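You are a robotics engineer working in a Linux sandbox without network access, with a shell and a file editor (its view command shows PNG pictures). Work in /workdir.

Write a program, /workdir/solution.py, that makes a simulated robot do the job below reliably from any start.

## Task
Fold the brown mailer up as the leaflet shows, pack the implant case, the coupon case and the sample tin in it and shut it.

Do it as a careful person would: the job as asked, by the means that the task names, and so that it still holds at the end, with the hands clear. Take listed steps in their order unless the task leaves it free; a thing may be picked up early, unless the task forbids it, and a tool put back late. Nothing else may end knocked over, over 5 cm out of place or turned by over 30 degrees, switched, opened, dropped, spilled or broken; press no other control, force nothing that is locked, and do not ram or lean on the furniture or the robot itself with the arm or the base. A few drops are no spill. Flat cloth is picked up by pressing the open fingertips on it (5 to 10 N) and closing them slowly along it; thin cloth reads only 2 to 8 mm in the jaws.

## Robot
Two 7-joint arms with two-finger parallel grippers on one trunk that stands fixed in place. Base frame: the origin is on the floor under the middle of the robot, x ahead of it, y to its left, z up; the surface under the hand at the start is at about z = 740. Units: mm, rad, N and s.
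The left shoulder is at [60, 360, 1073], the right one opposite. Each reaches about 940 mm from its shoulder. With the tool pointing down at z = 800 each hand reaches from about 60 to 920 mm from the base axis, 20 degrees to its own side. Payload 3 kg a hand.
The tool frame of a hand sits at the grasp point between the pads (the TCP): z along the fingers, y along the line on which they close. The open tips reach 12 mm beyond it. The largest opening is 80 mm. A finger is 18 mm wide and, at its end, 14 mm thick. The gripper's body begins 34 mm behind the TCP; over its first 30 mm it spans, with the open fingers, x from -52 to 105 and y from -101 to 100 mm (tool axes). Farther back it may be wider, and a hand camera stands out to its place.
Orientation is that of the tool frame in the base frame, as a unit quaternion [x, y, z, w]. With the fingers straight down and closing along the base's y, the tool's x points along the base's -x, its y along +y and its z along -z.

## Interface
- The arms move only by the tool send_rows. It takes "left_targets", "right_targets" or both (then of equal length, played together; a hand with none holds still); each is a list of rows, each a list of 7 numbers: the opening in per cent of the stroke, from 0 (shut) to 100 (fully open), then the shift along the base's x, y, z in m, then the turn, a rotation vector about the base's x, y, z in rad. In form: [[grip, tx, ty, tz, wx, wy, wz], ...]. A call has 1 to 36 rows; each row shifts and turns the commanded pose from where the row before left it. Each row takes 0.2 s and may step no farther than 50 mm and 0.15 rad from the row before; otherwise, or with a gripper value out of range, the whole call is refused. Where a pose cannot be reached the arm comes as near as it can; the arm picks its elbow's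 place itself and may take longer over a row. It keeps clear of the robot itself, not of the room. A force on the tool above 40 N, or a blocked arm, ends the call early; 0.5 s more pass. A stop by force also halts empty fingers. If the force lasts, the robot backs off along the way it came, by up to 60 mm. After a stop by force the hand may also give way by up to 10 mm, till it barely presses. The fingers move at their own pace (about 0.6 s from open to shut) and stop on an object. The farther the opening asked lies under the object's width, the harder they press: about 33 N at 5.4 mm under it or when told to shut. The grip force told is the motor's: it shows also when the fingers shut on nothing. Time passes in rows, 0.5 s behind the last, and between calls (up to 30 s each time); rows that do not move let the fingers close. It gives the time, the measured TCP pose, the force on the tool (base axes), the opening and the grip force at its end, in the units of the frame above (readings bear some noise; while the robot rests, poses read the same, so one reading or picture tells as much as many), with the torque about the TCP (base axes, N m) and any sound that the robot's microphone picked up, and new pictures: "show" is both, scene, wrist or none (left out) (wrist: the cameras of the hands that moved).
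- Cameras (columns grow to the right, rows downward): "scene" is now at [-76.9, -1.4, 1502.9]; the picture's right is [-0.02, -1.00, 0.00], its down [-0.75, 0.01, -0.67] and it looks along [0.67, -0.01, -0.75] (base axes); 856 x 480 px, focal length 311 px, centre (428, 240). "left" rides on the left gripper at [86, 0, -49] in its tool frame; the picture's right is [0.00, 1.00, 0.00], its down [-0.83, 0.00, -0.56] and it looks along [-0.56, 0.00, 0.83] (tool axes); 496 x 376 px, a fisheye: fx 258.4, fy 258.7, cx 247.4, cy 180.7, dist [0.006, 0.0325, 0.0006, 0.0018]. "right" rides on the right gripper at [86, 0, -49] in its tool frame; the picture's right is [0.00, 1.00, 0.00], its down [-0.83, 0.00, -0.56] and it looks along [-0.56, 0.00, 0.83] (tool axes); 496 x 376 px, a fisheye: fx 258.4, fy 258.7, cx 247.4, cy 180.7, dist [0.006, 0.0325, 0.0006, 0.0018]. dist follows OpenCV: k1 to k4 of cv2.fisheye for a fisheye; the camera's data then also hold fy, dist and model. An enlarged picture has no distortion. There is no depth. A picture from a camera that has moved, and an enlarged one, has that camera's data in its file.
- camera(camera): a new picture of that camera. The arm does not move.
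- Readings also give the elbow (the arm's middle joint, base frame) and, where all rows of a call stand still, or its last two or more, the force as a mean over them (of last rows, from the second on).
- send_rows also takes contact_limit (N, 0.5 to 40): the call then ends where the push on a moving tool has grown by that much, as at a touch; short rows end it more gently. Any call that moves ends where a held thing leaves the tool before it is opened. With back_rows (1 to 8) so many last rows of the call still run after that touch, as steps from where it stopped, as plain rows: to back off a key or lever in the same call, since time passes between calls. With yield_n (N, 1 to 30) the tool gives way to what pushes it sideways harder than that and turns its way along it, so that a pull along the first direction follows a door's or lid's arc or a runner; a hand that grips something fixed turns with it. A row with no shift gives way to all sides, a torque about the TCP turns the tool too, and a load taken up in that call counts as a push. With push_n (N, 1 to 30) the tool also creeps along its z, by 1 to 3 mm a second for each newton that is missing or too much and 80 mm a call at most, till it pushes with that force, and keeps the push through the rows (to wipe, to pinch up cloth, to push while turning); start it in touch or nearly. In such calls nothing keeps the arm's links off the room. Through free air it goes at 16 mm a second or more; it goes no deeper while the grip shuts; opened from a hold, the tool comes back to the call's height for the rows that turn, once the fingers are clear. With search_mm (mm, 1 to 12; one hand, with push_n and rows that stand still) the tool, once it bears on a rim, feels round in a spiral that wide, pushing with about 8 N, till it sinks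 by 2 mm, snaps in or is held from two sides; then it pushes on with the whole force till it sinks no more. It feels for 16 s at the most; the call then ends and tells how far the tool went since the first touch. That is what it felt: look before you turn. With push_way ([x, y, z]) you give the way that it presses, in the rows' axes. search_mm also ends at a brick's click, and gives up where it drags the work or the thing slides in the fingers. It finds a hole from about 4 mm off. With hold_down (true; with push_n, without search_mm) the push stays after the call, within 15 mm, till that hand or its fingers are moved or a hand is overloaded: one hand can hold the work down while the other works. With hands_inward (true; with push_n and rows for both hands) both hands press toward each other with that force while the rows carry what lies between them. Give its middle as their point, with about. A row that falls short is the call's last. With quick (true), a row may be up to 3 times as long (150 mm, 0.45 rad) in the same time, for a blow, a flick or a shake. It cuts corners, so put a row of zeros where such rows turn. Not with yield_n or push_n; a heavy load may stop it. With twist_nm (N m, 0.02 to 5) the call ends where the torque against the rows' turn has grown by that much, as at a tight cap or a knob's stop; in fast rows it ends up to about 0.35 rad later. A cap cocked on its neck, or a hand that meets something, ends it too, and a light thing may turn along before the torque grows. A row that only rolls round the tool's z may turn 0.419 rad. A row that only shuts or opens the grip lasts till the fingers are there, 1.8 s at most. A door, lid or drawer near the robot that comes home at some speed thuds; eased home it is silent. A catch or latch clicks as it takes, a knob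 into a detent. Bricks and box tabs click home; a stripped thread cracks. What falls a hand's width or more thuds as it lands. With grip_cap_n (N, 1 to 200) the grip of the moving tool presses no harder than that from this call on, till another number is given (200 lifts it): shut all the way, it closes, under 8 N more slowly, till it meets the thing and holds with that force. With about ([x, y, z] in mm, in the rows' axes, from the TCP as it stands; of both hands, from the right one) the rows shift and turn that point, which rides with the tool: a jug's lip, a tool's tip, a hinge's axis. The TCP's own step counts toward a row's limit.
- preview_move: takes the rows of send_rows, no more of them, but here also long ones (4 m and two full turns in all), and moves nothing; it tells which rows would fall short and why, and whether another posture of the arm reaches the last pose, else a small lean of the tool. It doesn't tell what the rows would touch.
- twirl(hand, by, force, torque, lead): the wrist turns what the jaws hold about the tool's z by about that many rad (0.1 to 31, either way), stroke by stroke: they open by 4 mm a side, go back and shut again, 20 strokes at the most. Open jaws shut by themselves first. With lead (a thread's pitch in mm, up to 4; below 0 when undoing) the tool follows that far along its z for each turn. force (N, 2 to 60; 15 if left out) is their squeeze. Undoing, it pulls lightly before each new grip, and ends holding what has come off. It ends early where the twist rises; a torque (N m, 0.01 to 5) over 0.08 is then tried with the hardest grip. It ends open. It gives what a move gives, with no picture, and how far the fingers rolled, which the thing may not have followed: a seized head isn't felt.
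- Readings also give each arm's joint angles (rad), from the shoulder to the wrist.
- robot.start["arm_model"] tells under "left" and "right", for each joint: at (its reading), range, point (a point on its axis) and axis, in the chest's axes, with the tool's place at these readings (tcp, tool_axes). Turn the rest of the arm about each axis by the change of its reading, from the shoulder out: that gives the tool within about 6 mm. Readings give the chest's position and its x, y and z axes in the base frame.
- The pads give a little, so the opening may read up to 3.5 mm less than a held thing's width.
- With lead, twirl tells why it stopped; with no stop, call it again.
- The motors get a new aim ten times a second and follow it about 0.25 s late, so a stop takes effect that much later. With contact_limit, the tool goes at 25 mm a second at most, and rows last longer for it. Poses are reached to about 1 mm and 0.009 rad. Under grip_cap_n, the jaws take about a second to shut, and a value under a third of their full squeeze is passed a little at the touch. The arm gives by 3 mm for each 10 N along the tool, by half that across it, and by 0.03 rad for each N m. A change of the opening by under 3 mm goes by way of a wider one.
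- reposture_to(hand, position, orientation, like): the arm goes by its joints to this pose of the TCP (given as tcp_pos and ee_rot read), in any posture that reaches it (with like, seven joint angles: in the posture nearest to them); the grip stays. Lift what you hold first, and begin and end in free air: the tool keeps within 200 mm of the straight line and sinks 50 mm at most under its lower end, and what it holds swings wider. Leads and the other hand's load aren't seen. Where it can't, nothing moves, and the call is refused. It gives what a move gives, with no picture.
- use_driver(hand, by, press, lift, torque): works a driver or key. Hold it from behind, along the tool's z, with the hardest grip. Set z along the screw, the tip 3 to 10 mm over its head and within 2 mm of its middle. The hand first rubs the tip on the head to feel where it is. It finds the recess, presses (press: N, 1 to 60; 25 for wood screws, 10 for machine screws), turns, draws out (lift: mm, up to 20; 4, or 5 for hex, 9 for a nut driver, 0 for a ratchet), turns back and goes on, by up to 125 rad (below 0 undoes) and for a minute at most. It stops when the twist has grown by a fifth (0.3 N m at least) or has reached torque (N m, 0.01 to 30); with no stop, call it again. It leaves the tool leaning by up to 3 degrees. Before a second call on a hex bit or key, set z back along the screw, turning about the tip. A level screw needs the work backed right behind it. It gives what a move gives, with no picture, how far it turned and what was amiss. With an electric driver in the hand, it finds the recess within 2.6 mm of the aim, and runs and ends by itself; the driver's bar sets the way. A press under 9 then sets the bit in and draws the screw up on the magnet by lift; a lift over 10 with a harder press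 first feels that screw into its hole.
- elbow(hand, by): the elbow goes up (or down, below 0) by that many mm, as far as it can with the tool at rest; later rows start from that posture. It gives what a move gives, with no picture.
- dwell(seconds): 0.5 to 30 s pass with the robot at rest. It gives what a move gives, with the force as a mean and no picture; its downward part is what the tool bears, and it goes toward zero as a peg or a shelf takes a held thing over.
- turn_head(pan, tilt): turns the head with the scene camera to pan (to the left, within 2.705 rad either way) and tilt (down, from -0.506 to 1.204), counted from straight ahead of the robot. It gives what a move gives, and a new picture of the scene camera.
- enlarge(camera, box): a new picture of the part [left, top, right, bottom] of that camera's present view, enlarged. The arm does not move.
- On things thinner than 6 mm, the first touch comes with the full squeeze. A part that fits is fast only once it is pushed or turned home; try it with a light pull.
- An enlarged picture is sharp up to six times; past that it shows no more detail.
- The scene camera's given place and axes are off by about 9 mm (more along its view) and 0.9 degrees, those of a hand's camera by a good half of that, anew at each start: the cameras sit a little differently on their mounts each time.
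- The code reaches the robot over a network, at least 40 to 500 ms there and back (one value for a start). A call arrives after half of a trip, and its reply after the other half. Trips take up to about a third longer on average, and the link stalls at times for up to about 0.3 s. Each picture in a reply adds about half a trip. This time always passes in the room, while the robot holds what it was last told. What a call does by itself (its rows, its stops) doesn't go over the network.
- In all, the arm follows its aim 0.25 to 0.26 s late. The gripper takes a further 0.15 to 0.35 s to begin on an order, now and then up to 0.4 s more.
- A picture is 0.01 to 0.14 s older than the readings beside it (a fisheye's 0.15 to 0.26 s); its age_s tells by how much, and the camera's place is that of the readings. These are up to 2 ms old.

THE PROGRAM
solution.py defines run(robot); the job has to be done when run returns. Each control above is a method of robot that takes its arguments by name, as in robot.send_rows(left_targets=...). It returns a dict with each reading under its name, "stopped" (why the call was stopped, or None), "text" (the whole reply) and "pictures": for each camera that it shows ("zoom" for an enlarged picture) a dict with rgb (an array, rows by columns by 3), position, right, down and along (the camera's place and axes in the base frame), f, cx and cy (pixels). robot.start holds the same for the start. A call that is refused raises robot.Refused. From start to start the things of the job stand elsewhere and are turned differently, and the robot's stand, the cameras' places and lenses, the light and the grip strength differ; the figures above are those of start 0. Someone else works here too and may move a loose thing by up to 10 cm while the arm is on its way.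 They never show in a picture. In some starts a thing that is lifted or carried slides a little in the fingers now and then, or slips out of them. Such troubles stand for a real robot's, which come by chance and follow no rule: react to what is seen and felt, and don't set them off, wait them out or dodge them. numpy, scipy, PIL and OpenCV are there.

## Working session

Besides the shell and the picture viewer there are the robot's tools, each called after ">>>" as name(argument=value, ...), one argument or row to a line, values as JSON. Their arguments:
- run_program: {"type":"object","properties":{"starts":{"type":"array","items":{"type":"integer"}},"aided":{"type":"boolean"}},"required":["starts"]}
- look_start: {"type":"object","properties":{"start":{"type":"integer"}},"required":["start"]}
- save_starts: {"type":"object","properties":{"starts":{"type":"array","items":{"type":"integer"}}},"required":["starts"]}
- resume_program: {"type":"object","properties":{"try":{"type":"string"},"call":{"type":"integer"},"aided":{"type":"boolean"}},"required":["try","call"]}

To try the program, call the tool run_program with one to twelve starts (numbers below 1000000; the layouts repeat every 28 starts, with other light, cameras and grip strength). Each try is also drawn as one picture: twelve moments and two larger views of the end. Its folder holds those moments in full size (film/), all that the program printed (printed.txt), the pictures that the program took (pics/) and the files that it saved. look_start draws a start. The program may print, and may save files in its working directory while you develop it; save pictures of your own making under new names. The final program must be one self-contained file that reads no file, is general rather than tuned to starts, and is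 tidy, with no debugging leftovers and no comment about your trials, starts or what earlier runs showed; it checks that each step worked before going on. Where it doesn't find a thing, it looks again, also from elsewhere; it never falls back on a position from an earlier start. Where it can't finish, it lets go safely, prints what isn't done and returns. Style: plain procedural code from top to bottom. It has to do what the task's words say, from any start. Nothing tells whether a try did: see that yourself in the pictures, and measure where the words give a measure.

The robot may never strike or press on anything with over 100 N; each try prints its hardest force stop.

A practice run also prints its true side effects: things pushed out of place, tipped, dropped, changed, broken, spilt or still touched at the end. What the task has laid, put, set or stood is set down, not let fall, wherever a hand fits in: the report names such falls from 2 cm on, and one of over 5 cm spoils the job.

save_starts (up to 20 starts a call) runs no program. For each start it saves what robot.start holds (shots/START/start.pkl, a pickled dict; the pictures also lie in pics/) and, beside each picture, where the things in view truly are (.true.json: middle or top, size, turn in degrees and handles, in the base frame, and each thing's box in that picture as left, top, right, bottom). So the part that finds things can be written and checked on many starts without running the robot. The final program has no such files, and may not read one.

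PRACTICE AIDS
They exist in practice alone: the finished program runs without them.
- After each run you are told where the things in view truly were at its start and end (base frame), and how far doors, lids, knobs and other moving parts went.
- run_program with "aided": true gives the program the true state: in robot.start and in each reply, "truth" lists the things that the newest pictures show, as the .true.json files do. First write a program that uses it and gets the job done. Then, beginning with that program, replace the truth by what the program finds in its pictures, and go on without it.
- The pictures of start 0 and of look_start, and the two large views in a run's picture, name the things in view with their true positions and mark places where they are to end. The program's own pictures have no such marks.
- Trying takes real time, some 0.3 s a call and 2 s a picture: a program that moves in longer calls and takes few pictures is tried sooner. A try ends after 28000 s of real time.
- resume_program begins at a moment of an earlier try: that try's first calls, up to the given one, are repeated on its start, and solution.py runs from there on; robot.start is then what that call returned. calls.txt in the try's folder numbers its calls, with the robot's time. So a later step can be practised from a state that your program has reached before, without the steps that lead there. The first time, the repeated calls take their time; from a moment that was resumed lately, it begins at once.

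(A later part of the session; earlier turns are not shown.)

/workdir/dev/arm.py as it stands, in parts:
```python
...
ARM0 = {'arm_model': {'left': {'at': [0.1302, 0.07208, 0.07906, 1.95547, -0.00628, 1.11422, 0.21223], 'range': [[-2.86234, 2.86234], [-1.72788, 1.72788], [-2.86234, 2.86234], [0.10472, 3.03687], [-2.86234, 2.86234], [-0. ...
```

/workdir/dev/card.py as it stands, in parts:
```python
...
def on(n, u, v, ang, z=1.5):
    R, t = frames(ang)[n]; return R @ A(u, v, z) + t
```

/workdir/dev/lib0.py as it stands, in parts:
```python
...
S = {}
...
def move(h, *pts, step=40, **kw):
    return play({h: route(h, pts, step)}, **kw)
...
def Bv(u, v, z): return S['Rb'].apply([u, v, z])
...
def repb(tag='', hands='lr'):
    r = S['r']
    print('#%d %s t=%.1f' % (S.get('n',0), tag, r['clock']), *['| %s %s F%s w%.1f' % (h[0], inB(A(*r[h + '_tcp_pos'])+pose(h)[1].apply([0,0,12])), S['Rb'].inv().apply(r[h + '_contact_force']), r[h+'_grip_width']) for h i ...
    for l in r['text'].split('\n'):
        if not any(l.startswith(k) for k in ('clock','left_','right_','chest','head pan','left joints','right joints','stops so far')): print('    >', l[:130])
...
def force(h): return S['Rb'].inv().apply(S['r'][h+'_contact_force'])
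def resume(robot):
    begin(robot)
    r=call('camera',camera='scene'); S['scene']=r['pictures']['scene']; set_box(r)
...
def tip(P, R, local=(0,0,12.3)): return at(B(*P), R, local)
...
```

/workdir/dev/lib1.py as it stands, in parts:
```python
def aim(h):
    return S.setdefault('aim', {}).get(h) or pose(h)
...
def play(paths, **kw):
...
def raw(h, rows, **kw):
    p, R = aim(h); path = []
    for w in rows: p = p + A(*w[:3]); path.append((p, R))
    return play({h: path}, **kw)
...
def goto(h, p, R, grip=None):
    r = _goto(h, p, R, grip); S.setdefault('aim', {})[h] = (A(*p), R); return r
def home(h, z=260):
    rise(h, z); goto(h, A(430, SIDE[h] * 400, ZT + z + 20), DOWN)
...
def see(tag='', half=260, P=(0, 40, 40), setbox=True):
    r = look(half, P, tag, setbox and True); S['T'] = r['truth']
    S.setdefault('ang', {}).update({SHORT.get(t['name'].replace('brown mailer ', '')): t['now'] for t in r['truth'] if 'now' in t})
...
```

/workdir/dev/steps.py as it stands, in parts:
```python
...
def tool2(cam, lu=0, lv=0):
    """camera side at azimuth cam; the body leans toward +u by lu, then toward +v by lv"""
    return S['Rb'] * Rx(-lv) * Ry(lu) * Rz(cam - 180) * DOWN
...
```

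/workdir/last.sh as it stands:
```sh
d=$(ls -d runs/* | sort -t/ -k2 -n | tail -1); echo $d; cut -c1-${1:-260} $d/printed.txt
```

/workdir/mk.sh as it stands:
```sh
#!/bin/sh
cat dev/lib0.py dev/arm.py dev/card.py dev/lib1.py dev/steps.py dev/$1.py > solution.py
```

>>> resume_program(
  try="049_start13",
  call=167,
  aided=true,
)

```text
start 13: the program ran to its end; ended at 268 s after 25 calls; force stops 0; side effects: none; picture: runs/052_start13/film.png
truly, at the start (base frame, mm): brown mailer middle [507.0, 42.0, 741.0], turned -115.0 degrees; implant case middle [521.0, 401.0, 749.0], turned -108.0 degrees; brown mailer inside top [511.0, 40.0, 743.0], turned -115.0 degrees; coupon case middle [466.0, -266.0, 748.0], turned -75.0 degrees; sample tin middle [633.0, -331.0, 749.0], turned -96.0 degrees; brown mailer left wall top middle [577.0, 193.0, 741.0], turned to -0.0 degrees (shut 90.0, open 0.0); brown mailer left inner wall middle [592.0, 226.0, 741.0], turned to -0.0 degrees (shut 90.0, open 0.0); brown mailer left outer wall middle [561.0, 158.0, 741.0], turned to -0.0 degrees (shut 90.0, open 0.0); brown mailer left back ear middle [631.0, 109.0, 741.0], turned to 0.0 degrees (shut 90.0, open 0.0); brown mailer left front ear middle [478.0, 180.0, 741.0], turned to -0.0 degrees (shut 90.0, open 0.0); brown mailer left lid wing middle [706.0, 68.0, 741.0], turned to 0.0 degrees (shut 90.0, open 0.0); brown mailer right lid wing middle [616.0, -127.0, 741.0], turned to 0.0 degrees (shut 90.0, open 0.0); brown mailer back wall middle [585.0, 6.0, 741.0], turned to -0.0 degrees (shut 90.0, open 0.0); brown mailer front wall middle [429.0, 78.0, 741.0], turned to 0.0 degrees (shut 90.0, open 0.0); brown mailer lid middle [662.0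, -30.0, 741.0], turned to -0.0 degrees (shut 90.0, open 0.0); brown mailer right back ear middle [536.0, -96.0, 741.0], turned to 0.0 degrees (shut 90.0, open 0.0)
truly, at the end (base frame, mm): brown mailer middle [398.0, 38.0, 758.0], turned -89.0 degrees; implant case middle [521.0, 401.0, 749.0], turned -108.0 degrees; brown mailer inside top [402.0, 38.0, 758.0], turned -89.0 degrees; coupon case middle [466.0, -266.0, 748.0], turned -75.0 degrees; sample tin middle [633.0, -331.0, 749.0], turned -96.0 degrees; brown mailer left inner wall middle [418.0, 142.0, 825.0], turned to 65.4 degrees (shut 90.0, open 0.0); brown mailer left wall top middle [413.0, 174.0, 812.0], turned to 46.2 degrees (shut 90.0, open 0.0); brown mailer left front ear middle [370.0, 132.0, 806.0], turned to 78.8 degrees (shut 90.0, open 0.0); brown mailer left outer wall middle [404.0, 153.0, 783.0], turned to 51.3 degrees (shut 90.0, open 0.0); brown mailer left back ear middle [452.0, 133.0, 781.0], turned to 79.5 degrees (shut 90.0, open 0.0); brown mailer front wall middle [350.0, 37.0, 808.0], turned to 73.4 degrees (shut 90.0, open 0.0); brown mailer back wall middle [471.0, 39.0, 766.0], turned to 63.3 degrees (shut 90.0, open 0.0); brown mailer left lid wing middle [540.0, 148.0, 773.0], turned to -5.2 degrees (shut 90.0, open 0.0); brown mailer lid middle [543.0, 41.0, 775.0], turned to -62.9 degrees (shut 90.0, open 0.0); brown mailer right lid wing middle [545.0, -66.0, 775.0], turned to 0.0 degrees (shut 90.0, open 0.0); brown mailer tuck flap middle [620.0, 43.0, 751.0], turned to 1.1 degrees (shut 90.0, open 0.0)
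truly, parts that move: brown mailer left wall top turns from 90 (shut) to 0 (open) degrees: -0 at the start, -0 to 84.8 on the way, 46.2 at the end; brown mailer left inner wall turns from 90 (shut) to 0 (open) degrees: -0 at the start, -0 to 110.7 on the way, 65.4 at the end; brown mailer left outer wall turns from 90 (shut) to 0 (open) degrees: -0 at the start, -0 to 90.3 on the way, 51.3 at the end; brown mailer left back ear turns from 90 (shut) to 0 (open) degrees: 0 at the start, 0 to 90 on the way, 79.5 at the end; brown mailer left front ear turns from 90 (shut) to 0 (open) degrees: -0 at the start, -0 to 90 on the way, 78.8 at the end; brown mailer left lid wing turns from 90 (shut) to 0 (open) degrees: 0 at the start, -5.2 to 0 on the way, -5.2 at the end; brown mailer right lid wing turns from 90 (shut) to 0 (open) degrees: 0 at the start, 0 to 0 on the way, 0 at the end; brown mailer back wall turns from 90 (shut) to 0 (open) degrees: -0 at the start, -0 to 65.3 on the way, 63.3 at the end
#2 12 t=240.8 | l [-88.5   0.   36. ] F[0.5 1.4 1. ] w13.6 | r [ 47.7 -52.2  42.2] F[-0.4 -1.8  8.5] w2.9
     #3 ang: iL=101 oL=90 tL=71 eLF=90 eLB=90 F=90 eRF=-1 B=65 eRB=-1 tR=1 Lid=-61 box [-1. -1.  2.] yaw -90 tilt 0
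#4 8 t=243.1 | l [-89.9  -0.2  35.8] F[-4.2  1.6  2.1] w9.2 | r [ 48.5 -52.3  42.2] F[ 8.7 -2.  11. ] w2.9
     #5 ang: iL=110 oL=90 tL=70 eLF=90 eLB=90 F=90 eRF=-1 B=65 eRB=-1 tR=1 Lid=-61 box [-0. -1.  2.] yaw -90 tilt 0
    released #8 ang: iL=111 oL=90 tL=70 eLF=90 eLB=90 F=90 B=65 eRF=-1 Lid=-61 eRB=-1 box [ 1. -2.  1.] yaw -90 tilt 0
#12 75 t=256.3 | l [-88.6  -0.7  35.8] F[-0.2 -1.5  3.6] w9.2 | r [ 38.9 185.8  78.4] F[ 0.7 -0.3 -0.1] w79.5
     #13 ang: iL=111 oL=90 tL=69 eLF=90 eLB=90 T=1 Lid=-67 F=89 B=65 eRB=-1 box [ 1. -2.  1.] yaw -90 tilt 0
#14 85 t=258.1 | l [-88.6  -0.7  35.8] F[ 0.4 -1.   3. ] w9.2 | r [ 37.4 163.7 110.1] F[-0.1  0.1  0.6] w79.5
     #15 ang: iL=111 oL=90 tL=69 eLF=90 eLB=90 Lid=-67 T=1 F=89 B=65 eRB=-1 box [ 1. -2.  1.] yaw -90 tilt 0
#16 92 t=259.5 | l [-88.6  -0.7  35.8] F[-0.3  0.6  3.1] w9.2 | r [ 36.8 148.8 125.2] F[-0.6  0.3 -0.4] w79.5
     #17 ang: iL=111 oL=90 tL=69 eLF=90 eLB=90 Lid=-67 F=89 T=1 B=65 eRB=-1 box [ 1. -2.  1.] yaw -90 tilt 0
#18 z31 t=260.6 | l [-88.6  -0.7  35.8] F[-0.4 -2.8 16.8] w9.2 | r [ 36.9 148.6 125.1] F[ 0.1 -0.7 -0.1] w79.5
     #19 ang: iL=111 oL=90 tL=69 eLF=90 eLB=90 Lid=-67 F=89 T=1 B=65 eRB=-1 box [ 1. -1.  1.] yaw -90 tilt 0
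#20 open t=263.0 | l [-88.5  -0.9  36. ] F[-0.4 -0.9  1.3] w36.1 | r [ 36.9 148.8 125. ] F[-0.2  0.4  0.8] w79.5
     #21 ang: iL=90 oL=88 tL=64 eLF=89 eLB=88 Lid=-67 F=88 T=1 B=64 eRB=-1 box [-3. -2.  1.] yaw -90 tilt 0
    free #25 ang: iL=65 tL=46 eLF=79 oL=51 eLB=80 F=73 B=63 wL=-5 Lid=-63 T=1 eRF=-1 box [  8. -24.  18.] yaw -89 tilt 18
```

```bash
cd /workdir; python3 mont.py 52 3 0.6 208-240
```

```text
(1539, 864) 9
```

View /workdir/pics/m.png

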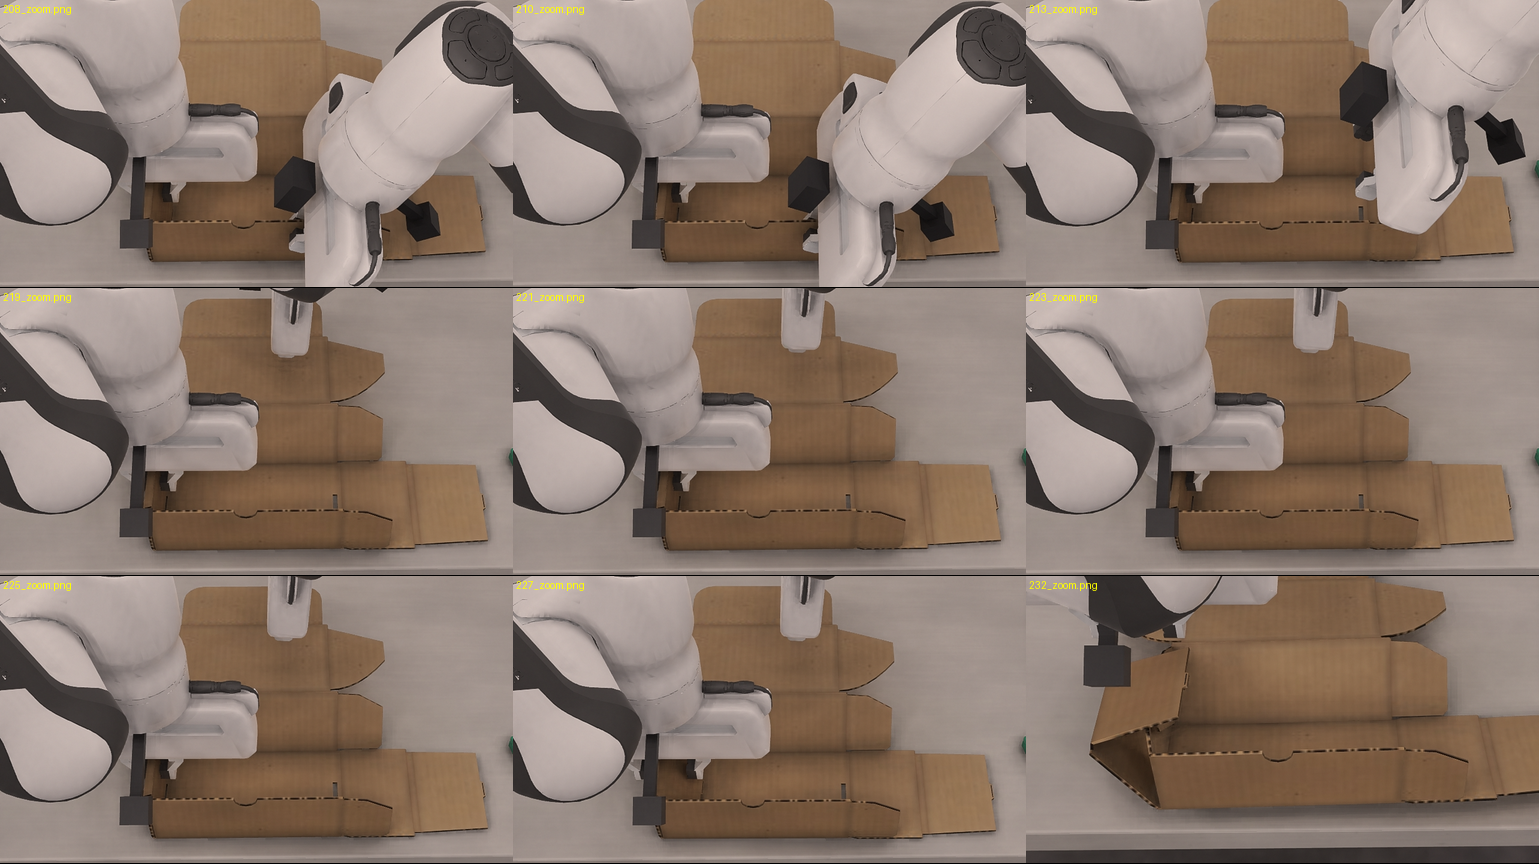

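```bash
cd /workdir; cat > dev/e33.py <<'E'
def run(robot):
    resume(robot); S['grip']={'left':10,'right':60}; h='left'; s=-1; R=tool2(-90); g='right'
    def K(u, z, w): return tip((s * (u + w / 2), 0, z), R), R, w / 0.8
    def go(tag, paths, **kw):
        r = play(paths, **kw); repb(tag); see('', 260, (0, 60, 40), False)
    go('10',{h:[K(85,37,9.5)]*4})
    Rg=tool2(0,5,15); sg=np.sign(Rg.apply([0,1,0])@Bv(0,-1,0))
    def P(b,extra=0): return tip(on('T',30,282,{'B':b,'Lid':-62})+(0,extra,0),Rg,(0,sg*14,-2)),Rg
    p=P(65,18)[0]; goto(g,p+(0,0,90),Rg,0); move(g,(p,Rg),step=20)
    go('75',{g:[P(65,10),P(65,4)]+[P(b,-1) for b in range(66,76,2)]})
    go('85',{g:[P(b,-2) for b in range(77,86,2)]})
    go('92',{g:[P(b,-2) for b in range(87,93,2)]})
    for z in (33,31,29,27,25):
        go('z%d'%z,{h:[K(86,z,8)]*2})
        if force(h)[2]>10: break
    go('open',{h:[aim(h)+(45,)]*4})
E
./mk.sh e33; grep -n "" runs/052_start13/calls.txt | tail -28 | cut -c1-120
```

```text
165:165 236.3 s enlarge
166:166 238.2 s send_rows
167:167 239.2 s enlarge
168:168 239.3 s camera
169:169 240.8 s send_rows
170:170 240.9 s enlarge
171:171 243.1 s send_rows
172:172 243.2 s enlarge
173:173 245.5 s send_rows
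174:174 247.5 s send_rows
175:175 247.6 s enlarge
176:176 249.0 s send_rows
177:177 252.7 s reposture_to
178:178 254.3 s send_rows
179:179 256.3 s send_rows
180:180 256.4 s enlarge
181:181 258.1 s send_rows
182:182 258.2 s enlarge
183:183 259.5 s send_rows
184:184 259.6 s enlarge
185:185 260.6 s send_rows
186:186 260.7 s enlarge
187:187 263.0 s send_rows
188:188 263.1 s enlarge
189:189 265.0 s send_rows
190:190 266.4 s send_rows
191:191 267.8 s send_rows
192:192 267.9 s enlarge
```

>>> resume_program(
  try="052_start13",
  call=175,
  aided=true,
)

```text
start 13: the program ran to its end; ended at 270 s after 24 calls; force stops 0; side effects: none; picture: runs/053_start13/film.png
truly, at the start (base frame, mm): brown mailer middle [507.0, 42.0, 741.0], turned -115.0 degrees; implant case middle [521.0, 401.0, 749.0], turned -108.0 degrees; brown mailer inside top [511.0, 40.0, 743.0], turned -115.0 degrees; coupon case middle [466.0, -266.0, 748.0], turned -75.0 degrees; sample tin middle [633.0, -331.0, 749.0], turned -96.0 degrees; brown mailer left wall top middle [577.0, 193.0, 741.0], turned to -0.0 degrees (shut 90.0, open 0.0); brown mailer left inner wall middle [592.0, 226.0, 741.0], turned to -0.0 degrees (shut 90.0, open 0.0); brown mailer left outer wall middle [561.0, 158.0, 741.0], turned to -0.0 degrees (shut 90.0, open 0.0); brown mailer left back ear middle [631.0, 109.0, 741.0], turned to 0.0 degrees (shut 90.0, open 0.0); brown mailer left front ear middle [478.0, 180.0, 741.0], turned to -0.0 degrees (shut 90.0, open 0.0); brown mailer left lid wing middle [706.0, 68.0, 741.0], turned to 0.0 degrees (shut 90.0, open 0.0); brown mailer right lid wing middle [616.0, -127.0, 741.0], turned to 0.0 degrees (shut 90.0, open 0.0); brown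 mailer back wall middle [585.0, 6.0, 741.0], turned to -0.0 degrees (shut 90.0, open 0.0); brown mailer front wall middle [429.0, 78.0, 741.0], turned to 0.0 degrees (shut 90.0, open 0.0); brown mailer lid middle [662.0, -30.0, 741.0], turned to -0.0 degrees (shut 90.0, open 0.0); brown mailer right back ear middle [536.0, -96.0, 741.0], turned to 0.0 degrees (shut 90.0, open 0.0)
truly, at the end (base frame, mm): brown mailer middle [420.0, 46.0, 741.0], turned -90.0 degrees; implant case middle [521.0, 401.0, 749.0], turned -108.0 degrees; brown mailer inside top [424.0, 46.0, 743.0], turned -90.0 degrees; coupon case middle [466.0, -266.0, 748.0], turned -75.0 degrees; sample tin middle [633.0, -331.0, 749.0], turned -96.0 degrees; brown mailer left inner wall middle [420.0, 132.0, 778.0], turned to 101.3 degrees (shut 90.0, open 0.0); brown mailer left outer wall middle [420.0, 139.0, 776.0], turned to 89.6 degrees (shut 90.0, open 0.0); brown mailer left wall top middle [420.0, 136.0, 811.0], turned to 78.0 degrees (shut 90.0, open 0.0); brown mailer left front ear middle [386.0, 136.0, 777.0], turned to 89.4 degrees (shut 90.0, open 0.0); brown mailer left back ear middle [468.0, 136.0, 781.0], turned to 89.3 degrees (shut 90.0, open 0.0); brown mailer tuck flap middle [636.0, 46.0, 798.0], turned to 0.6 degrees (shut 90.0, open 0.0); brown mailer front wall middle [363.0, 46.0, 775.0], turned to 81.8 degrees (shut 90.0, open 0.0); brown mailer lid middle [555.0, 46.0, 800.0], turned to -62.4 degrees (shut 90.0, open 0.0); brown mailer back wall middle [488.0, 46.0, 772.0], turned to 60.5 degrees (shut 90.0, open 0.0); brown mailer right lid wing middle [554.0, -62.0, 800.0], turned to 0.0 degrees (shut 90.0, open 0.0); brown mailer left lid wing middle [554.0,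 153.0, 798.0], turned to -5.1 degrees (shut 90.0, open 0.0)
truly, parts that move: brown mailer left wall top turns from 90 (shut) to 0 (open) degrees: -0 at the start, -0 to 84.8 on the way, 78 at the end; brown mailer left inner wall turns from 90 (shut) to 0 (open) degrees: -0 at the start, -0 to 110.6 on the way, 101.3 at the end; brown mailer left outer wall turns from 90 (shut) to 0 (open) degrees: -0 at the start, -0 to 90.3 on the way, 89.6 at the end; brown mailer left back ear turns from 90 (shut) to 0 (open) degrees: 0 at the start, 0 to 90 on the way, 89.3 at the end; brown mailer left front ear turns from 90 (shut) to 0 (open) degrees: -0 at the start, -0 to 90 on the way, 89.4 at the end; brown mailer left lid wing turns from 90 (shut) to 0 (open) degrees: 0 at the start, -5.1 to 0 on the way, -5.1 at the end; brown mailer right lid wing turns from 90 (shut) to 0 (open) degrees: 0 at the start, 0 to 0 on the way, 0 at the end; brown mailer back wall turns from 90 (shut) to 0 (open) degrees: -0 at the start, -0 to 65.3 on the way, 60.5 at the end
#2 10 t=249.2 | l [-90.5  -0.2  37.9] F[ 0.8  0.4 -0.3] w9.9 | r [ 80.9 -51.1 162.1] F[-0.4  0.8 -1. ] w47.7
     #3 ang: iL=109 oL=90 tL=69 eLF=90 eLB=89 F=85 B=65 eRF=-1 Lid=-61 eRB=-1 box [-1. -1.  2.] yaw -90 tilt 0
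   posture differs right [ 0.3  1.   0.3  1.1 -0.1  1.3 -1. ] [ 0.3  0.4  0.2  2.  -1.8 -0.1  0.8]
#7 75 t=258.1 | l [-90.3   0.   37.4] F[-0.2 -0.1 -0.8] w9.2 | r [ 25.1 236.   82.4] F[-0.1  0.3  0.3] w0.0
     #8 ang: iL=109 oL=90 tL=71 eLF=90 eLB=89 F=83 Lid=-62 B=60 eRB=-1 box [-0. -2.  3.] yaw -90 tilt 1
#9 85 t=259.9 | l [-90.4   0.   37.4] F[0.1 0.8 0.2] w9.2 | r [ 25.  213.6 113.6] F[ 0.2 -0.1  0.1] w0.0
     #10 ang: iL=109 oL=90 tL=71 eLF=90 eLB=89 F=83 Lid=-62 B=60 eRB=-1 box [-0. -2.  3.] yaw -90 tilt 1
#11 92 t=261.2 | l [-90.3   0.   37.4] F[0.1 0.9 0.2] w9.2 | r [ 25.9 199.6 128.6] F[ 0.8 -0.7  0.8] w0.0
     #12 ang: iL=109 oL=90 tL=71 eLF=90 eLB=89 F=83 Lid=-62 B=60 eRB=-1 box [-0. -2.  3.] yaw -90 tilt 1
#13 z33 t=262.9 | l [-91.2   1.2  34.8] F[1.  0.9 4.3] w9.2 | r [ 25.7 199.5 128.5] F[ 0.2  1.3 -0.6] w0.0
     #14 ang: iL=107 oL=90 tL=73 eLF=90 eLB=89 F=82 Lid=-62 B=60 eRB=-1 box [-1.  0.  1.] yaw -90 tilt 0
#15 z31 t=264.1 | l [-91.    1.2  34.7] F[-0.3  0.7  8.3] w9.2 | r [ 25.8 199.5 128.5] F[ 0.7  0.7 -0.9] w0.0
     #16 ang: iL=106 oL=90 tL=74 eLF=90 eLB=90 F=82 Lid=-62 B=60 eRB=-1 box [-1.  0.  1.] yaw -90 tilt 0
#17 z29 t=265.3 | l [-90.5   1.   33. ] F[-0.8  0.3  9.7] w9.2 | r [ 25.8 199.5 128.5] F[-0.3 -0.9  0.6] w0.0
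     #18 ang: iL=103 oL=90 tL=77 eLF=90 eLB=89 F=82 Lid=-62 B=60 eRB=-1 box [0. 0. 1.] yaw -90 tilt 0
#19 z27 t=266.4 | l [-90.4   0.9  31.4] F[1.4 0.1 9.6] w9.2 | r [ 25.8 199.5 128.5] F[-1.  -0.1  0.1] w0.0
     #20 ang: iL=102 oL=90 tL=78 eLF=89 eLB=89 F=82 Lid=-62 B=60 eRB=-1 box [0. 0. 2.] yaw -90 tilt 0
#21 z25 t=267.6 | l [-90.5   1.4  27.9] F[ 0.6 -0.   9. ] w9.2 | r [ 25.9 199.3 128.7] F[-0.4 -0.4 -0.6] w0.0
     #22 ang: iL=101 oL=90 tL=79 eLF=89 eLB=89 F=82 Lid=-62 B=60 eRB=-1 box [0. 0. 2.] yaw -90 tilt 0
#23 open t=270.0 | l [-90.7   1.3  28. ] F[ 0.5  0.6 -0.9] w36.5 | r [ 25.8 199.4 128.6] F[0.4 0.3 0.5] w0.0
     #24 ang: iL=101 oL=90 tL=78 eLF=89 eLB=89 F=82 Lid=-62 B=60 eRB=-1 box [-1.  0.  1.] yaw -90 tilt 0
```

```bash
cd /workdir; tail -3 runs/053_start13/calls.txt; cat > dev/e34.py <<'E'
def run(robot):
    resume(robot); S['grip']={'left':45,'right':0}; h='left'; g='right'
    r=raw(g,[[0,0,20]]*4); print([k for k in r]); print(r['text'][-500:])
    raw(h, [[0, 0, 15]] * 8); see('free', 200, (0, 0, 40), False)
    home(h); home(g); see('home', 160, (0, 0, 40), False); see('z', 70, (-85, 0, 20), False)
E
./mk.sh e34
```

```text
197 267.7 s enlarge
198 270.0 s send_rows
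199 270.1 s enlarge
```

>>> resume_program(
  try="053_start13",
  call=200,
  aided=true,
)

```text
refused: call: 1 to 199 in that try
```

>>> resume_program(
  try="053_start13",
  call=199,
  aided=true,
)

```text
start 13: the program ran to its end; ended at 283 s after 10 calls; force stops 0; side effects: none; picture: runs/054_start13/film.png
truly, at the start (base frame, mm): brown mailer middle [507.0, 42.0, 741.0], turned -115.0 degrees; implant case middle [521.0, 401.0, 749.0], turned -108.0 degrees; brown mailer inside top [511.0, 40.0, 743.0], turned -115.0 degrees; coupon case middle [466.0, -266.0, 748.0], turned -75.0 degrees; sample tin middle [633.0, -331.0, 749.0], turned -96.0 degrees; brown mailer left wall top middle [577.0, 193.0, 741.0], turned to -0.0 degrees (shut 90.0, open 0.0); brown mailer left inner wall middle [592.0, 226.0, 741.0], turned to -0.0 degrees (shut 90.0, open 0.0); brown mailer left outer wall middle [561.0, 158.0, 741.0], turned to -0.0 degrees (shut 90.0, open 0.0); brown mailer left back ear middle [631.0, 109.0, 741.0], turned to 0.0 degrees (shut 90.0, open 0.0); brown mailer left front ear middle [478.0, 180.0, 741.0], turned to -0.0 degrees (shut 90.0, open 0.0); brown mailer left lid wing middle [706.0, 68.0, 741.0], turned to 0.0 degrees (shut 90.0, open 0.0); brown mailer right lid wing middle [616.0, -127.0, 741.0], turned to 0.0 degrees (shut 90.0, open 0.0); brown mailer back wall middle [585.0, 6.0, 741.0], turned to -0.0 degrees (shut 90.0, open 0.0); brown mailer front wall middle [429.0, 78.0, 741.0], turned to 0.0 degrees (shut 90.0, open 0.0); brown mailer lid middle [662.0, -30.0, 741.0], turned to -0.0 degrees (shut 90.0, open 0.0); brown mailer right back ear middle [536.0, -96.0, 741.0], turned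 to 0.0 degrees (shut 90.0, open 0.0)
truly, at the end (base frame, mm): brown mailer middle [420.0, 46.0, 741.0], turned -90.0 degrees; implant case middle [521.0, 401.0, 749.0], turned -108.0 degrees; brown mailer inside top [424.0, 46.0, 743.0], turned -90.0 degrees; coupon case middle [466.0, -266.0, 748.0], turned -75.0 degrees; sample tin middle [633.0, -331.0, 749.0], turned -96.0 degrees; brown mailer left wall top middle [420.0, 136.0, 811.0], turned to 78.1 degrees (shut 90.0, open 0.0); brown mailer left lid wing middle [555.0, 153.0, 798.0], turned to -5.1 degrees (shut 90.0, open 0.0); brown mailer left outer wall middle [420.0, 139.0, 776.0], turned to 89.6 degrees (shut 90.0, open 0.0); brown mailer left back ear middle [468.0, 136.0, 781.0], turned to 89.3 degrees (shut 90.0, open 0.0); brown mailer left inner wall middle [420.0, 132.0, 778.0], turned to 101.1 degrees (shut 90.0, open 0.0); brown mailer left front ear middle [386.0, 136.0, 777.0], turned to 89.4 degrees (shut 90.0, open 0.0); brown mailer right inner wall middle [420.0, -157.0, 742.0], turned to 0.1 degrees (shut 90.0, open 0.0); brown mailer right wall top middle [420.0, -120.0, 742.0], turned to 0.8 degrees (shut 90.0, open 0.0); brown mailer right front ear middle [363.0, -67.0, 774.0], turned to -0.8 degrees (shut 90.0, open 0.0); brown mailer right back ear middle [488.0, -67.0, 770.0], turned to -0.9 degrees (shut 90.0, open 0.0); brown mailer right lid wing middle [555.0, -62.0, 800.0], turned to 0.0 degrees (shut 90.0, open 0.0)
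truly, parts that move: brown mailer left wall top turns from 90 (shut) to 0 (open) degrees: -0 at the start, -0 to 79.1 on the way, 78.1 at the end; brown mailer left inner wall turns from 90 (shut) to 0 (open) degrees: -0 at the start, -0 to 110.6 on the way, 101.1 at the end; brown mailer left outer wall turns from 90 (shut) to 0 (open) degrees: -0 at the start, -0 to 90.1 on the way, 89.6 at the end; brown mailer left back ear turns from 90 (shut) to 0 (open) degrees: 0 at the start, 0 to 89.7 on the way, 89.3 at the end; brown mailer left front ear turns from 90 (shut) to 0 (open) degrees: -0 at the start, -0 to 89.6 on the way, 89.4 at the end; brown mailer left lid wing turns from 90 (shut) to 0 (open) degrees: 0 at the start, -5.1 to 0 on the way, -5.1 at the end; brown mailer right lid wing turns from 90 (shut) to 0 (open) degrees: 0 at the start, 0 to 0 on the way, 0 at the end; brown mailer back wall turns from 90 (shut) to 0 (open) degrees: -0 at the start, -0 to 65.2 on the way, 60.5 at the end
['stopped', 'text', 'clock', 'left_tcp_pos', 'left_ee_rot', 'left_contact_force', 'left_torque', 'left_grip_width', 'left_finger_force', 'left_joint angles', 'left_elbow', 'right_tcp_pos', 'right_ee_rot', 'right_contact_force', 'right_torque', 'right_grip_width', 'right_finger_force', 'right_joint angles', 'right_elbow', "right joints allow a turn about the tool's z of", 'chest position', 'chest axes', 'head pan, tilt', 'truth', 'pictures']
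ht_tcp_pos: [621.3, 16.8, 961.2]
right_ee_rot: [-0.698, 0.703, 0.117, -0.061]
right_contact_force: [-0.9, -0.4, 0.8]
right_torque: [-0.02, -0.01, 0.0]
right_grip_width: 0.2
right_finger_force: 33.1
right_joint angles: [-0.22, 0.958, 1.115, 1.435, -0.613, 1.372, -0.66]
right_elbow: [349.9, -349.4, 1223.2]
right joints allow a turn about the tool's z of: [2.967, -3.142]
chest position: [0.1, 0.1, 1072.9]
chest axes: [[1.0, 0.0, 0.0], [0.0, 1.0, 0.0], [0.0, 0.0, 1.0]]
head pan, tilt: [-0.012, 0.88]
    free #4 ang: tL=78 iL=101 oL=90 eLF=89 eLB=89 F=82 wL=-5 B=60 Lid=-62 box [0. 0. 1.] yaw -90 tilt 0
    home #9 ang: tL=78 wL=-5 oL=90 eLB=89 iL=101 eLF=89 tR=1 eRF=-1 eRB=-1 box [0. 0. 1.] yaw -90 tilt 0
    z #10 ang: tL=78 wL=-5 oL=90 eLB=89 iL=101 eLF=89 tR=1 eRF=-1 eRB=-1 box [0. 0. 1.] yaw -90 tilt 0
```

```bash
cd /workdir; python3 mont.py 54 2 0.9 all; ls runs/054_start13/pics
```

```text
(1540, 1296) 5
241_zoom.json
241_zoom.png
242_scene.json
242_scene.png
245_zoom.json
245_zoom.png
250_zoom.json
250_zoom.png
251_zoom.json
251_zoom.png
```

View /workdir/pics/m.png

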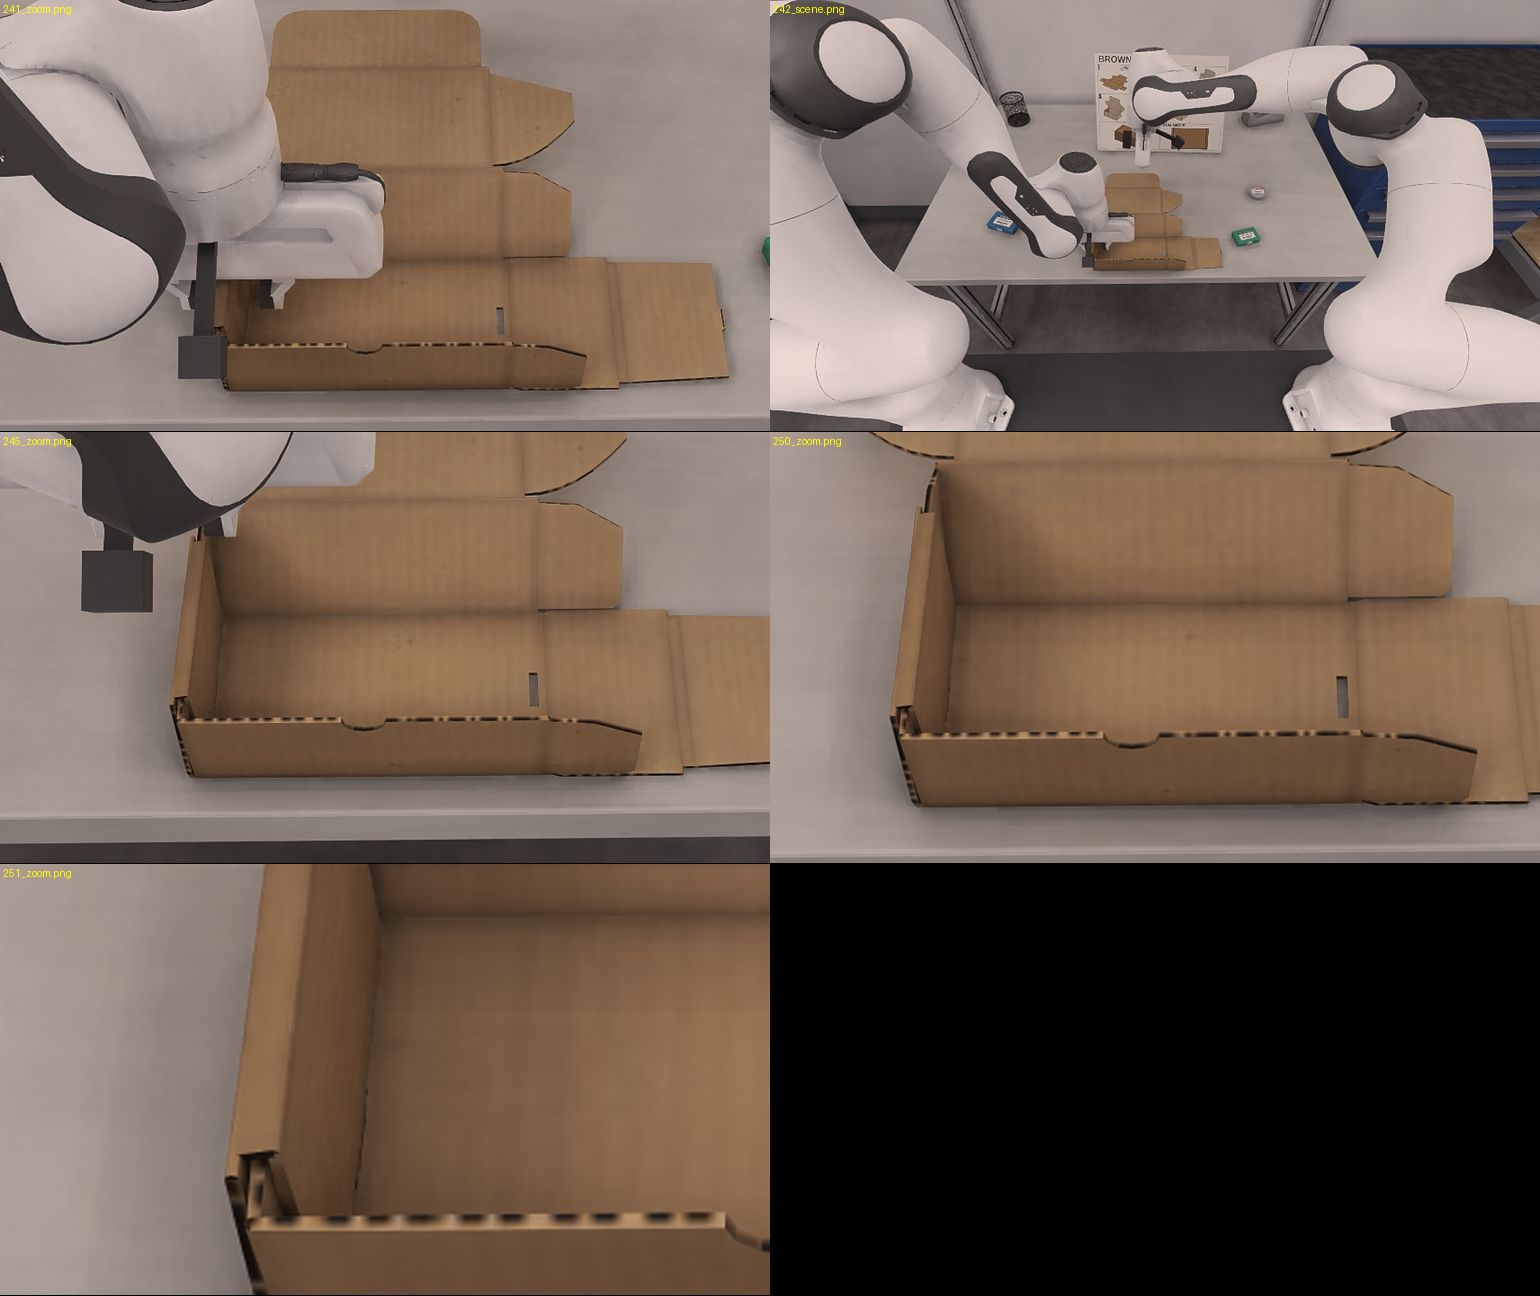

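```bash
cd /workdir
cat > dev/e33.py <<'E'
def run(robot):
    resume(robot); S['grip']={'left':10,'right':60}; h='left'; s=-1; R=tool2(-90); g='right'
    def K(u, z, w): return tip((s * (u + w / 2), 0, z), R), R, w / 0.8
    def go(tag, paths, **kw):
        r = play(paths, **kw); repb(tag); see('', 260, (0, 60, 40), False)
    Rg=tool2(-90,8,12)
    move(g,(tip((50,150,170),Rg),Rg,40),(tip((40,275,150),Rg),Rg),(tip((40,268,40),Rg),Rg),step=25); see('behind',260,(0,60,40),False)
    way=Bv(0,-1,0).tolist()
    raw(g,[[0,0,0]]*5,push_n=3,push_way=way); repb('a'); see('', 260, (0, 60, 40), False)
    for k in range(5):
        raw(g,[[0,0,3]]*5,push_n=4,push_way=way); repb('b'); see('', 260, (0, 60, 40), False)
    for z in (33,31,29,27):
        go('z%d'%z,{h:[K(86,z,8)]*2})
        if force(h)[2]>16: break
    go('open',{h:[aim(h)+(45,)]*4})
E
./mk.sh e33
```

```text
(no output)
```

>>> resume_program(
  try="052_start13",
  call=175,
  aided=true,
)

```text
start 13: the program ran to its end; ended at 262 s after 21 calls; force stops 0; side effects: lab box left inner is still touched; picture: runs/055_start13/film.png
truly, at the start (base frame, mm): brown mailer middle [507.0, 42.0, 741.0], turned -115.0 degrees; implant case middle [521.0, 401.0, 749.0], turned -108.0 degrees; brown mailer inside top [511.0, 40.0, 743.0], turned -115.0 degrees; coupon case middle [466.0, -266.0, 748.0], turned -75.0 degrees; sample tin middle [633.0, -331.0, 749.0], turned -96.0 degrees; brown mailer left wall top middle [577.0, 193.0, 741.0], turned to -0.0 degrees (shut 90.0, open 0.0); brown mailer left inner wall middle [592.0, 226.0, 741.0], turned to -0.0 degrees (shut 90.0, open 0.0); brown mailer left outer wall middle [561.0, 158.0, 741.0], turned to -0.0 degrees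 (shut 90.0, open 0.0); brown mailer left back ear middle [631.0, 109.0, 741.0], turned to 0.0 degrees (shut 90.0, open 0.0); brown mailer left front ear middle [478.0, 180.0, 741.0], turned to -0.0 degrees (shut 90.0, open 0.0); brown mailer left lid wing middle [706.0, 68.0, 741.0], turned to 0.0 degrees (shut 90.0, open 0.0); brown mailer right lid wing middle [616.0, -127.0, 741.0], turned to 0.0 degrees (shut 90.0, open 0.0); brown mailer back wall middle [585.0, 6.0, 741.0], turned to -0.0 degrees (shut 90.0, open 0.0); brown mailer front wall middle [429.0, 78.0, 741.0], turned to 0.0 degrees (shut 90.0, open 0.0); brown mailer lid middle [662.0, -30.0, 741.0], turned to -0.0 degrees (shut 90.0, open 0.0); brown mailer right back ear middle [536.0, -96.0, 741.0], turned to 0.0 degrees (shut 90.0, open 0.0)
truly, at the end (base frame, mm): brown mailer middle [420.0, 50.0, 741.0], turned -90.0 degrees; implant case middle [521.0, 401.0, 749.0], turned -108.0 degrees; brown mailer inside top [424.0, 50.0, 743.0], turned -90.0 degrees; coupon case middle [466.0, -266.0, 748.0], turned -75.0 degrees; sample tin middle [633.0, -331.0, 749.0], turned -96.0 degrees; brown mailer left inner wall middle [420.0, 123.0, 784.0], turned to 89.0 degrees (shut 90.0, open 0.0); brown mailer left outer wall middle [421.0, 145.0, 776.0], turned to 87.9 degrees (shut 90.0, open 0.0); brown mailer left wall top middle [420.0, 143.0, 812.0], turned to 63.4 degrees (shut 90.0, open 0.0); brown mailer left front ear middle [391.0, 141.0, 775.0], turned to 89.2 degrees (shut 90.0, open 0.0); brown mailer left back ear middle [465.0, 140.0, 781.0], turned to 88.4 degrees (shut 90.0, open 0.0); brown mailer front wall middle [367.0, 51.0, 776.0], turned to 88.0 degrees (shut 90.0, open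 0.0); brown mailer back wall middle [486.0, 50.0, 773.0], turned to 65.2 degrees (shut 90.0, open 0.0); brown mailer left lid wing middle [550.0, 157.0, 806.0], turned to -5.1 degrees (shut 90.0, open 0.0); brown mailer lid middle [550.0, 49.0, 808.0], turned to -60.6 degrees (shut 90.0, open 0.0); brown mailer right front ear middle [366.0, -62.0, 775.0], turned to -0.8 degrees (shut 90.0, open 0.0); brown mailer right back ear middle [485.0, -63.0, 771.0], turned to -1.0 degrees (shut 90.0, open 0.0)
truly, parts that move: brown mailer left wall top turns from 90 (shut) to 0 (open) degrees: -0 at the start, -0 to 69.5 on the way, 63.4 at the end; brown mailer left inner wall turns from 90 (shut) to 0 (open) degrees: -0 at the start, -0 to 110.6 on the way, 89 at the end; brown mailer left outer wall turns from 90 (shut) to 0 (open) degrees: -0 at the start, -0 to 90.1 on the way, 87.9 at the end; brown mailer left back ear turns from 90 (shut) to 0 (open) degrees: 0 at the start, 0 to 89.7 on the way, 88.4 at the end; brown mailer left front ear turns from 90 (shut) to 0 (open) degrees: -0 at the start, -0 to 89.6 on the way, 89.2 at the end; brown mailer left lid wing turns from 90 (shut) to 0 (open) degrees: 0 at the start, -5.1 to 0 on the way, -5.1 at the end; brown mailer right lid wing turns from 90 (shut) to 0 (open) degrees: 0 at the start, 0 to 0 on the way, 0 at the end; brown mailer back wall turns from 90 (shut) to 0 (open) degrees: -0 at the start, -0 to 65.2 on the way, 65.2 at the end
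OUBLE t=254.6 | l [-89.7   1.5  35.6] F[0.1 0.4 3.7] w9.3 | r [ 74.7 -21.2 177.5] F[-0.3  0.6 -0.1] w31.5
    > right hand out of reach, approached as far as the arm can: row 1 (row 1: joint 6, 7 at its end (1 is at the shoulder); short by 1.
#10 b t=254.6 | l [-89.7   1.5  35.6] F[0.1 0.4 3.7] w9.3 | r [ 74.7 -21.2 177.5] F[-0.3  0.6 -0.1] w31.5
    > right hand out of reach, approached as far as the arm can: row 1 (row 1: joint 6, 7 at its end (1 is at the shoulder); short by 1.
     #11 ang: iL=111 oL=90 tL=70 eLF=90 eLB=90 F=89 B=65 wL=-5 Lid=-61 eRF=-1 eRB=-1 box [0. 1. 1.] yaw -90 tilt 0
#12 TROUBLE t=255.5 | l [-89.7   1.5  35.6] F[-0.1 -0.6  3.8] w9.3 | r [ 75.8 -23.1 178.7] F[-0.5  0.2 -0.2] w31.5
    > right hand out of reach, approached as far as the arm can: row 1 (row 1: joint 6, 7 at its end (1 is at the shoulder); short by 1.
#12 b t=255.5 | l [-89.7   1.5  35.6] F[-0.1 -0.6  3.8] w9.3 | r [ 75.8 -23.1 178.7] F[-0.5  0.2 -0.2] w31.5
    > right hand out of reach, approached as far as the arm can: row 1 (row 1: joint 6, 7 at its end (1 is at the shoulder); short by 1.
     #13 ang: iL=111 oL=90 tL=70 eLF=90 eLB=90 F=89 B=65 wL=-5 Lid=-61 eRF=-1 eRB=-1 box [0. 1. 1.] yaw -90 tilt 0
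#14 TROUBLE t=256.5 | l [-89.7   1.5  35.6] F[0.1 0.5 4.1] w9.3 | r [ 75.8 -24.8 179.3] F[-0.5 -0.1 -0.5] w31.5
    > right hand out of reach, approached as far as the arm can: row 1 (row 1: joint 6, 7 at its end (1 is at the shoulder); short by 1.
#14 b t=256.5 | l [-89.7   1.5  35.6] F[0.1 0.5 4.1] w9.3 | r [ 75.8 -24.8 179.3] F[-0.5 -0.1 -0.5] w31.5
    > right hand out of reach, approached as far as the arm can: row 1 (row 1: joint 6, 7 at its end (1 is at the shoulder); short by 1.
     #15 ang: iL=111 oL=90 tL=70 eLF=90 eLB=90 F=89 B=65 wL=-5 Lid=-61 eRF=-1 eRB=-1 box [0. 1. 1.] yaw -90 tilt 0
#16 z33 t=257.7 | l [-89.7   1.5  35.6] F[0.9 1.  8.8] w9.3 | r [ 75.8 -24.8 179.3] F[-0.1  0.4  0.9] w31.5
     #17 ang: iL=111 oL=90 tL=69 eLF=90 eLB=90 F=89 B=65 wL=-5 Lid=-61 eRF=-1 eRB=-1 box [0. 1. 1.] yaw -90 tilt 0
#18 z31 t=258.9 | l [-89.7   1.5  35.6] F[ 0.5  0.6 16.6] w9.3 | r [ 75.8 -24.9 179.4] F[-0.1  0.8  0.3] w31.5
     #19 ang: iL=111 oL=90 tL=70 eLF=90 eLB=90 F=89 B=65 wL=-5 Lid=-61 eRF=-1 eRB=-1 box [0. 1. 1.] yaw -90 tilt 0
#20 open t=261.3 | l [-89.6   1.2  35.7] F[-0.3 -0.5  0.4] w35.9 | r [ 75.8 -24.7 179.3] F[-0.2 -0.1 -0.3] w31.5
     #21 ang: iL=89 oL=88 tL=63 eLF=89 eLB=88 F=88 B=65 wL=-5 Lid=-61 eRF=-1 eRB=-1 box [-5.  0.  1.] yaw -90 tilt 0
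```

```bash
cd /workdir; ./last.sh 400 | head -12; python3 - <<'E'
exec(open('dev/geo.py').read())
print(ARM0['arm_model']['right']['range'])
E
grep -n "def repb" -A5 dev/lib0.py | head
```

```text
runs/055_start13
#2 TROUBLE t=249.1 | l [-89.7   1.5  35.6] F[ 0.4 -1.6  4.9] w9.3 | r [ 74.3  -6.3 164. ] F[-0.3  1.3  0. ] w31.5
    > right hand out of reach, approached as far as the arm can: row 3 (row 3: joint 6, 7 at its end (1 is at the shoulder); short by 4.
    behind #3 ang: iL=110 oL=90 tL=70 eLF=90 eLB=90 F=90 B=65 wL=-5 eRF=-1 Lid=-61 eRB=-1 box [0. 1. 1.] yaw -90 tilt 0
#4 a t=250.8 | l [-89.7   1.5  35.6] F[ 0.1 -0.3  3.6] w9.3 | r [ 73.9 -11.7 163.9] F[ 0.2  0.6 -0.4] w31.5
     #5 ang: iL=110 oL=90 tL=70 eLF=90 eLB=90 F=89 B=65 wL=-5 eRF=-1 Lid=-61 eRB=-1 box [0. 1. 1.] yaw -90 tilt 0
#6 TROUBLE t=252.6 | l [-89.7   1.5  35.6] F[0.  0.  4.7] w9.3 | r [ 74.2 -17.9 175.4] F[-0.6 -0.8 -0.3] w31.5
    > right hand out of reach, approached as far as the arm can: row 5 (row 5: joint 6, 7 at its end (1 is at the shoulder); short by 2.
#6 b t=252.6 | l [-89.7   1.5  35.6] F[0.  0.  4.7] w9.3 | r [ 74.2 -17.9 175.4] F[-0.6 -0.8 -0.3] w31.5
    > right hand out of reach, approached as far as the arm can: row 5 (row 5: joint 6, 7 at its end (1 is at the shoulder); short by 2.
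     #7 ang: iL=110 oL=90 tL=70 eLF=90 eLB=90 F=89 B=65 wL=-5 Lid=-61 eRF=-1 eRB=-1 box [0. 1. 1.] yaw -90 tilt 0
#8 TROUBLE t=253.6 | l [-89.7   1.5  35.6] F[-0.7 -0.5  4. ] w9.3 | r [ 74.1 -20.1 176.5] F[-0.4 -0.3 -0.8] w31.5
[[-2.86234, 2.86234], [-1.72788, 1.72788], [-2.86234, 2.86234], [0.10472, 3.03687], [-2.86234, 2.86234], [-0.57596, 3.12414], [-3.64774, 2.07694]]
87:def repb(tag='', hands='lr'):
88-    r = S['r']
89-    print('#%d %s t=%.1f' % (S.get('n',0), tag, r['clock']), *['| %s %s F%s w%.1f' % (h[0], inB(A(*r[h + '_tcp_pos'])+pose(h)[1].apply([0,0,12])), S['Rb'].inv().apply(r[h + '_contact_force']), r[h+'_grip_width']) for h in ('left', 'right') if h[0] in hands])
90-    for l in r['text'].split('\n'):
91-        if not any(l.startswith(k) for k in ('clock','left_','right_','chest','head pan','left joints','right joints','stops so far')): print('    >', l[:130])
92-def look(half=200, P=(0,0,30)):
```

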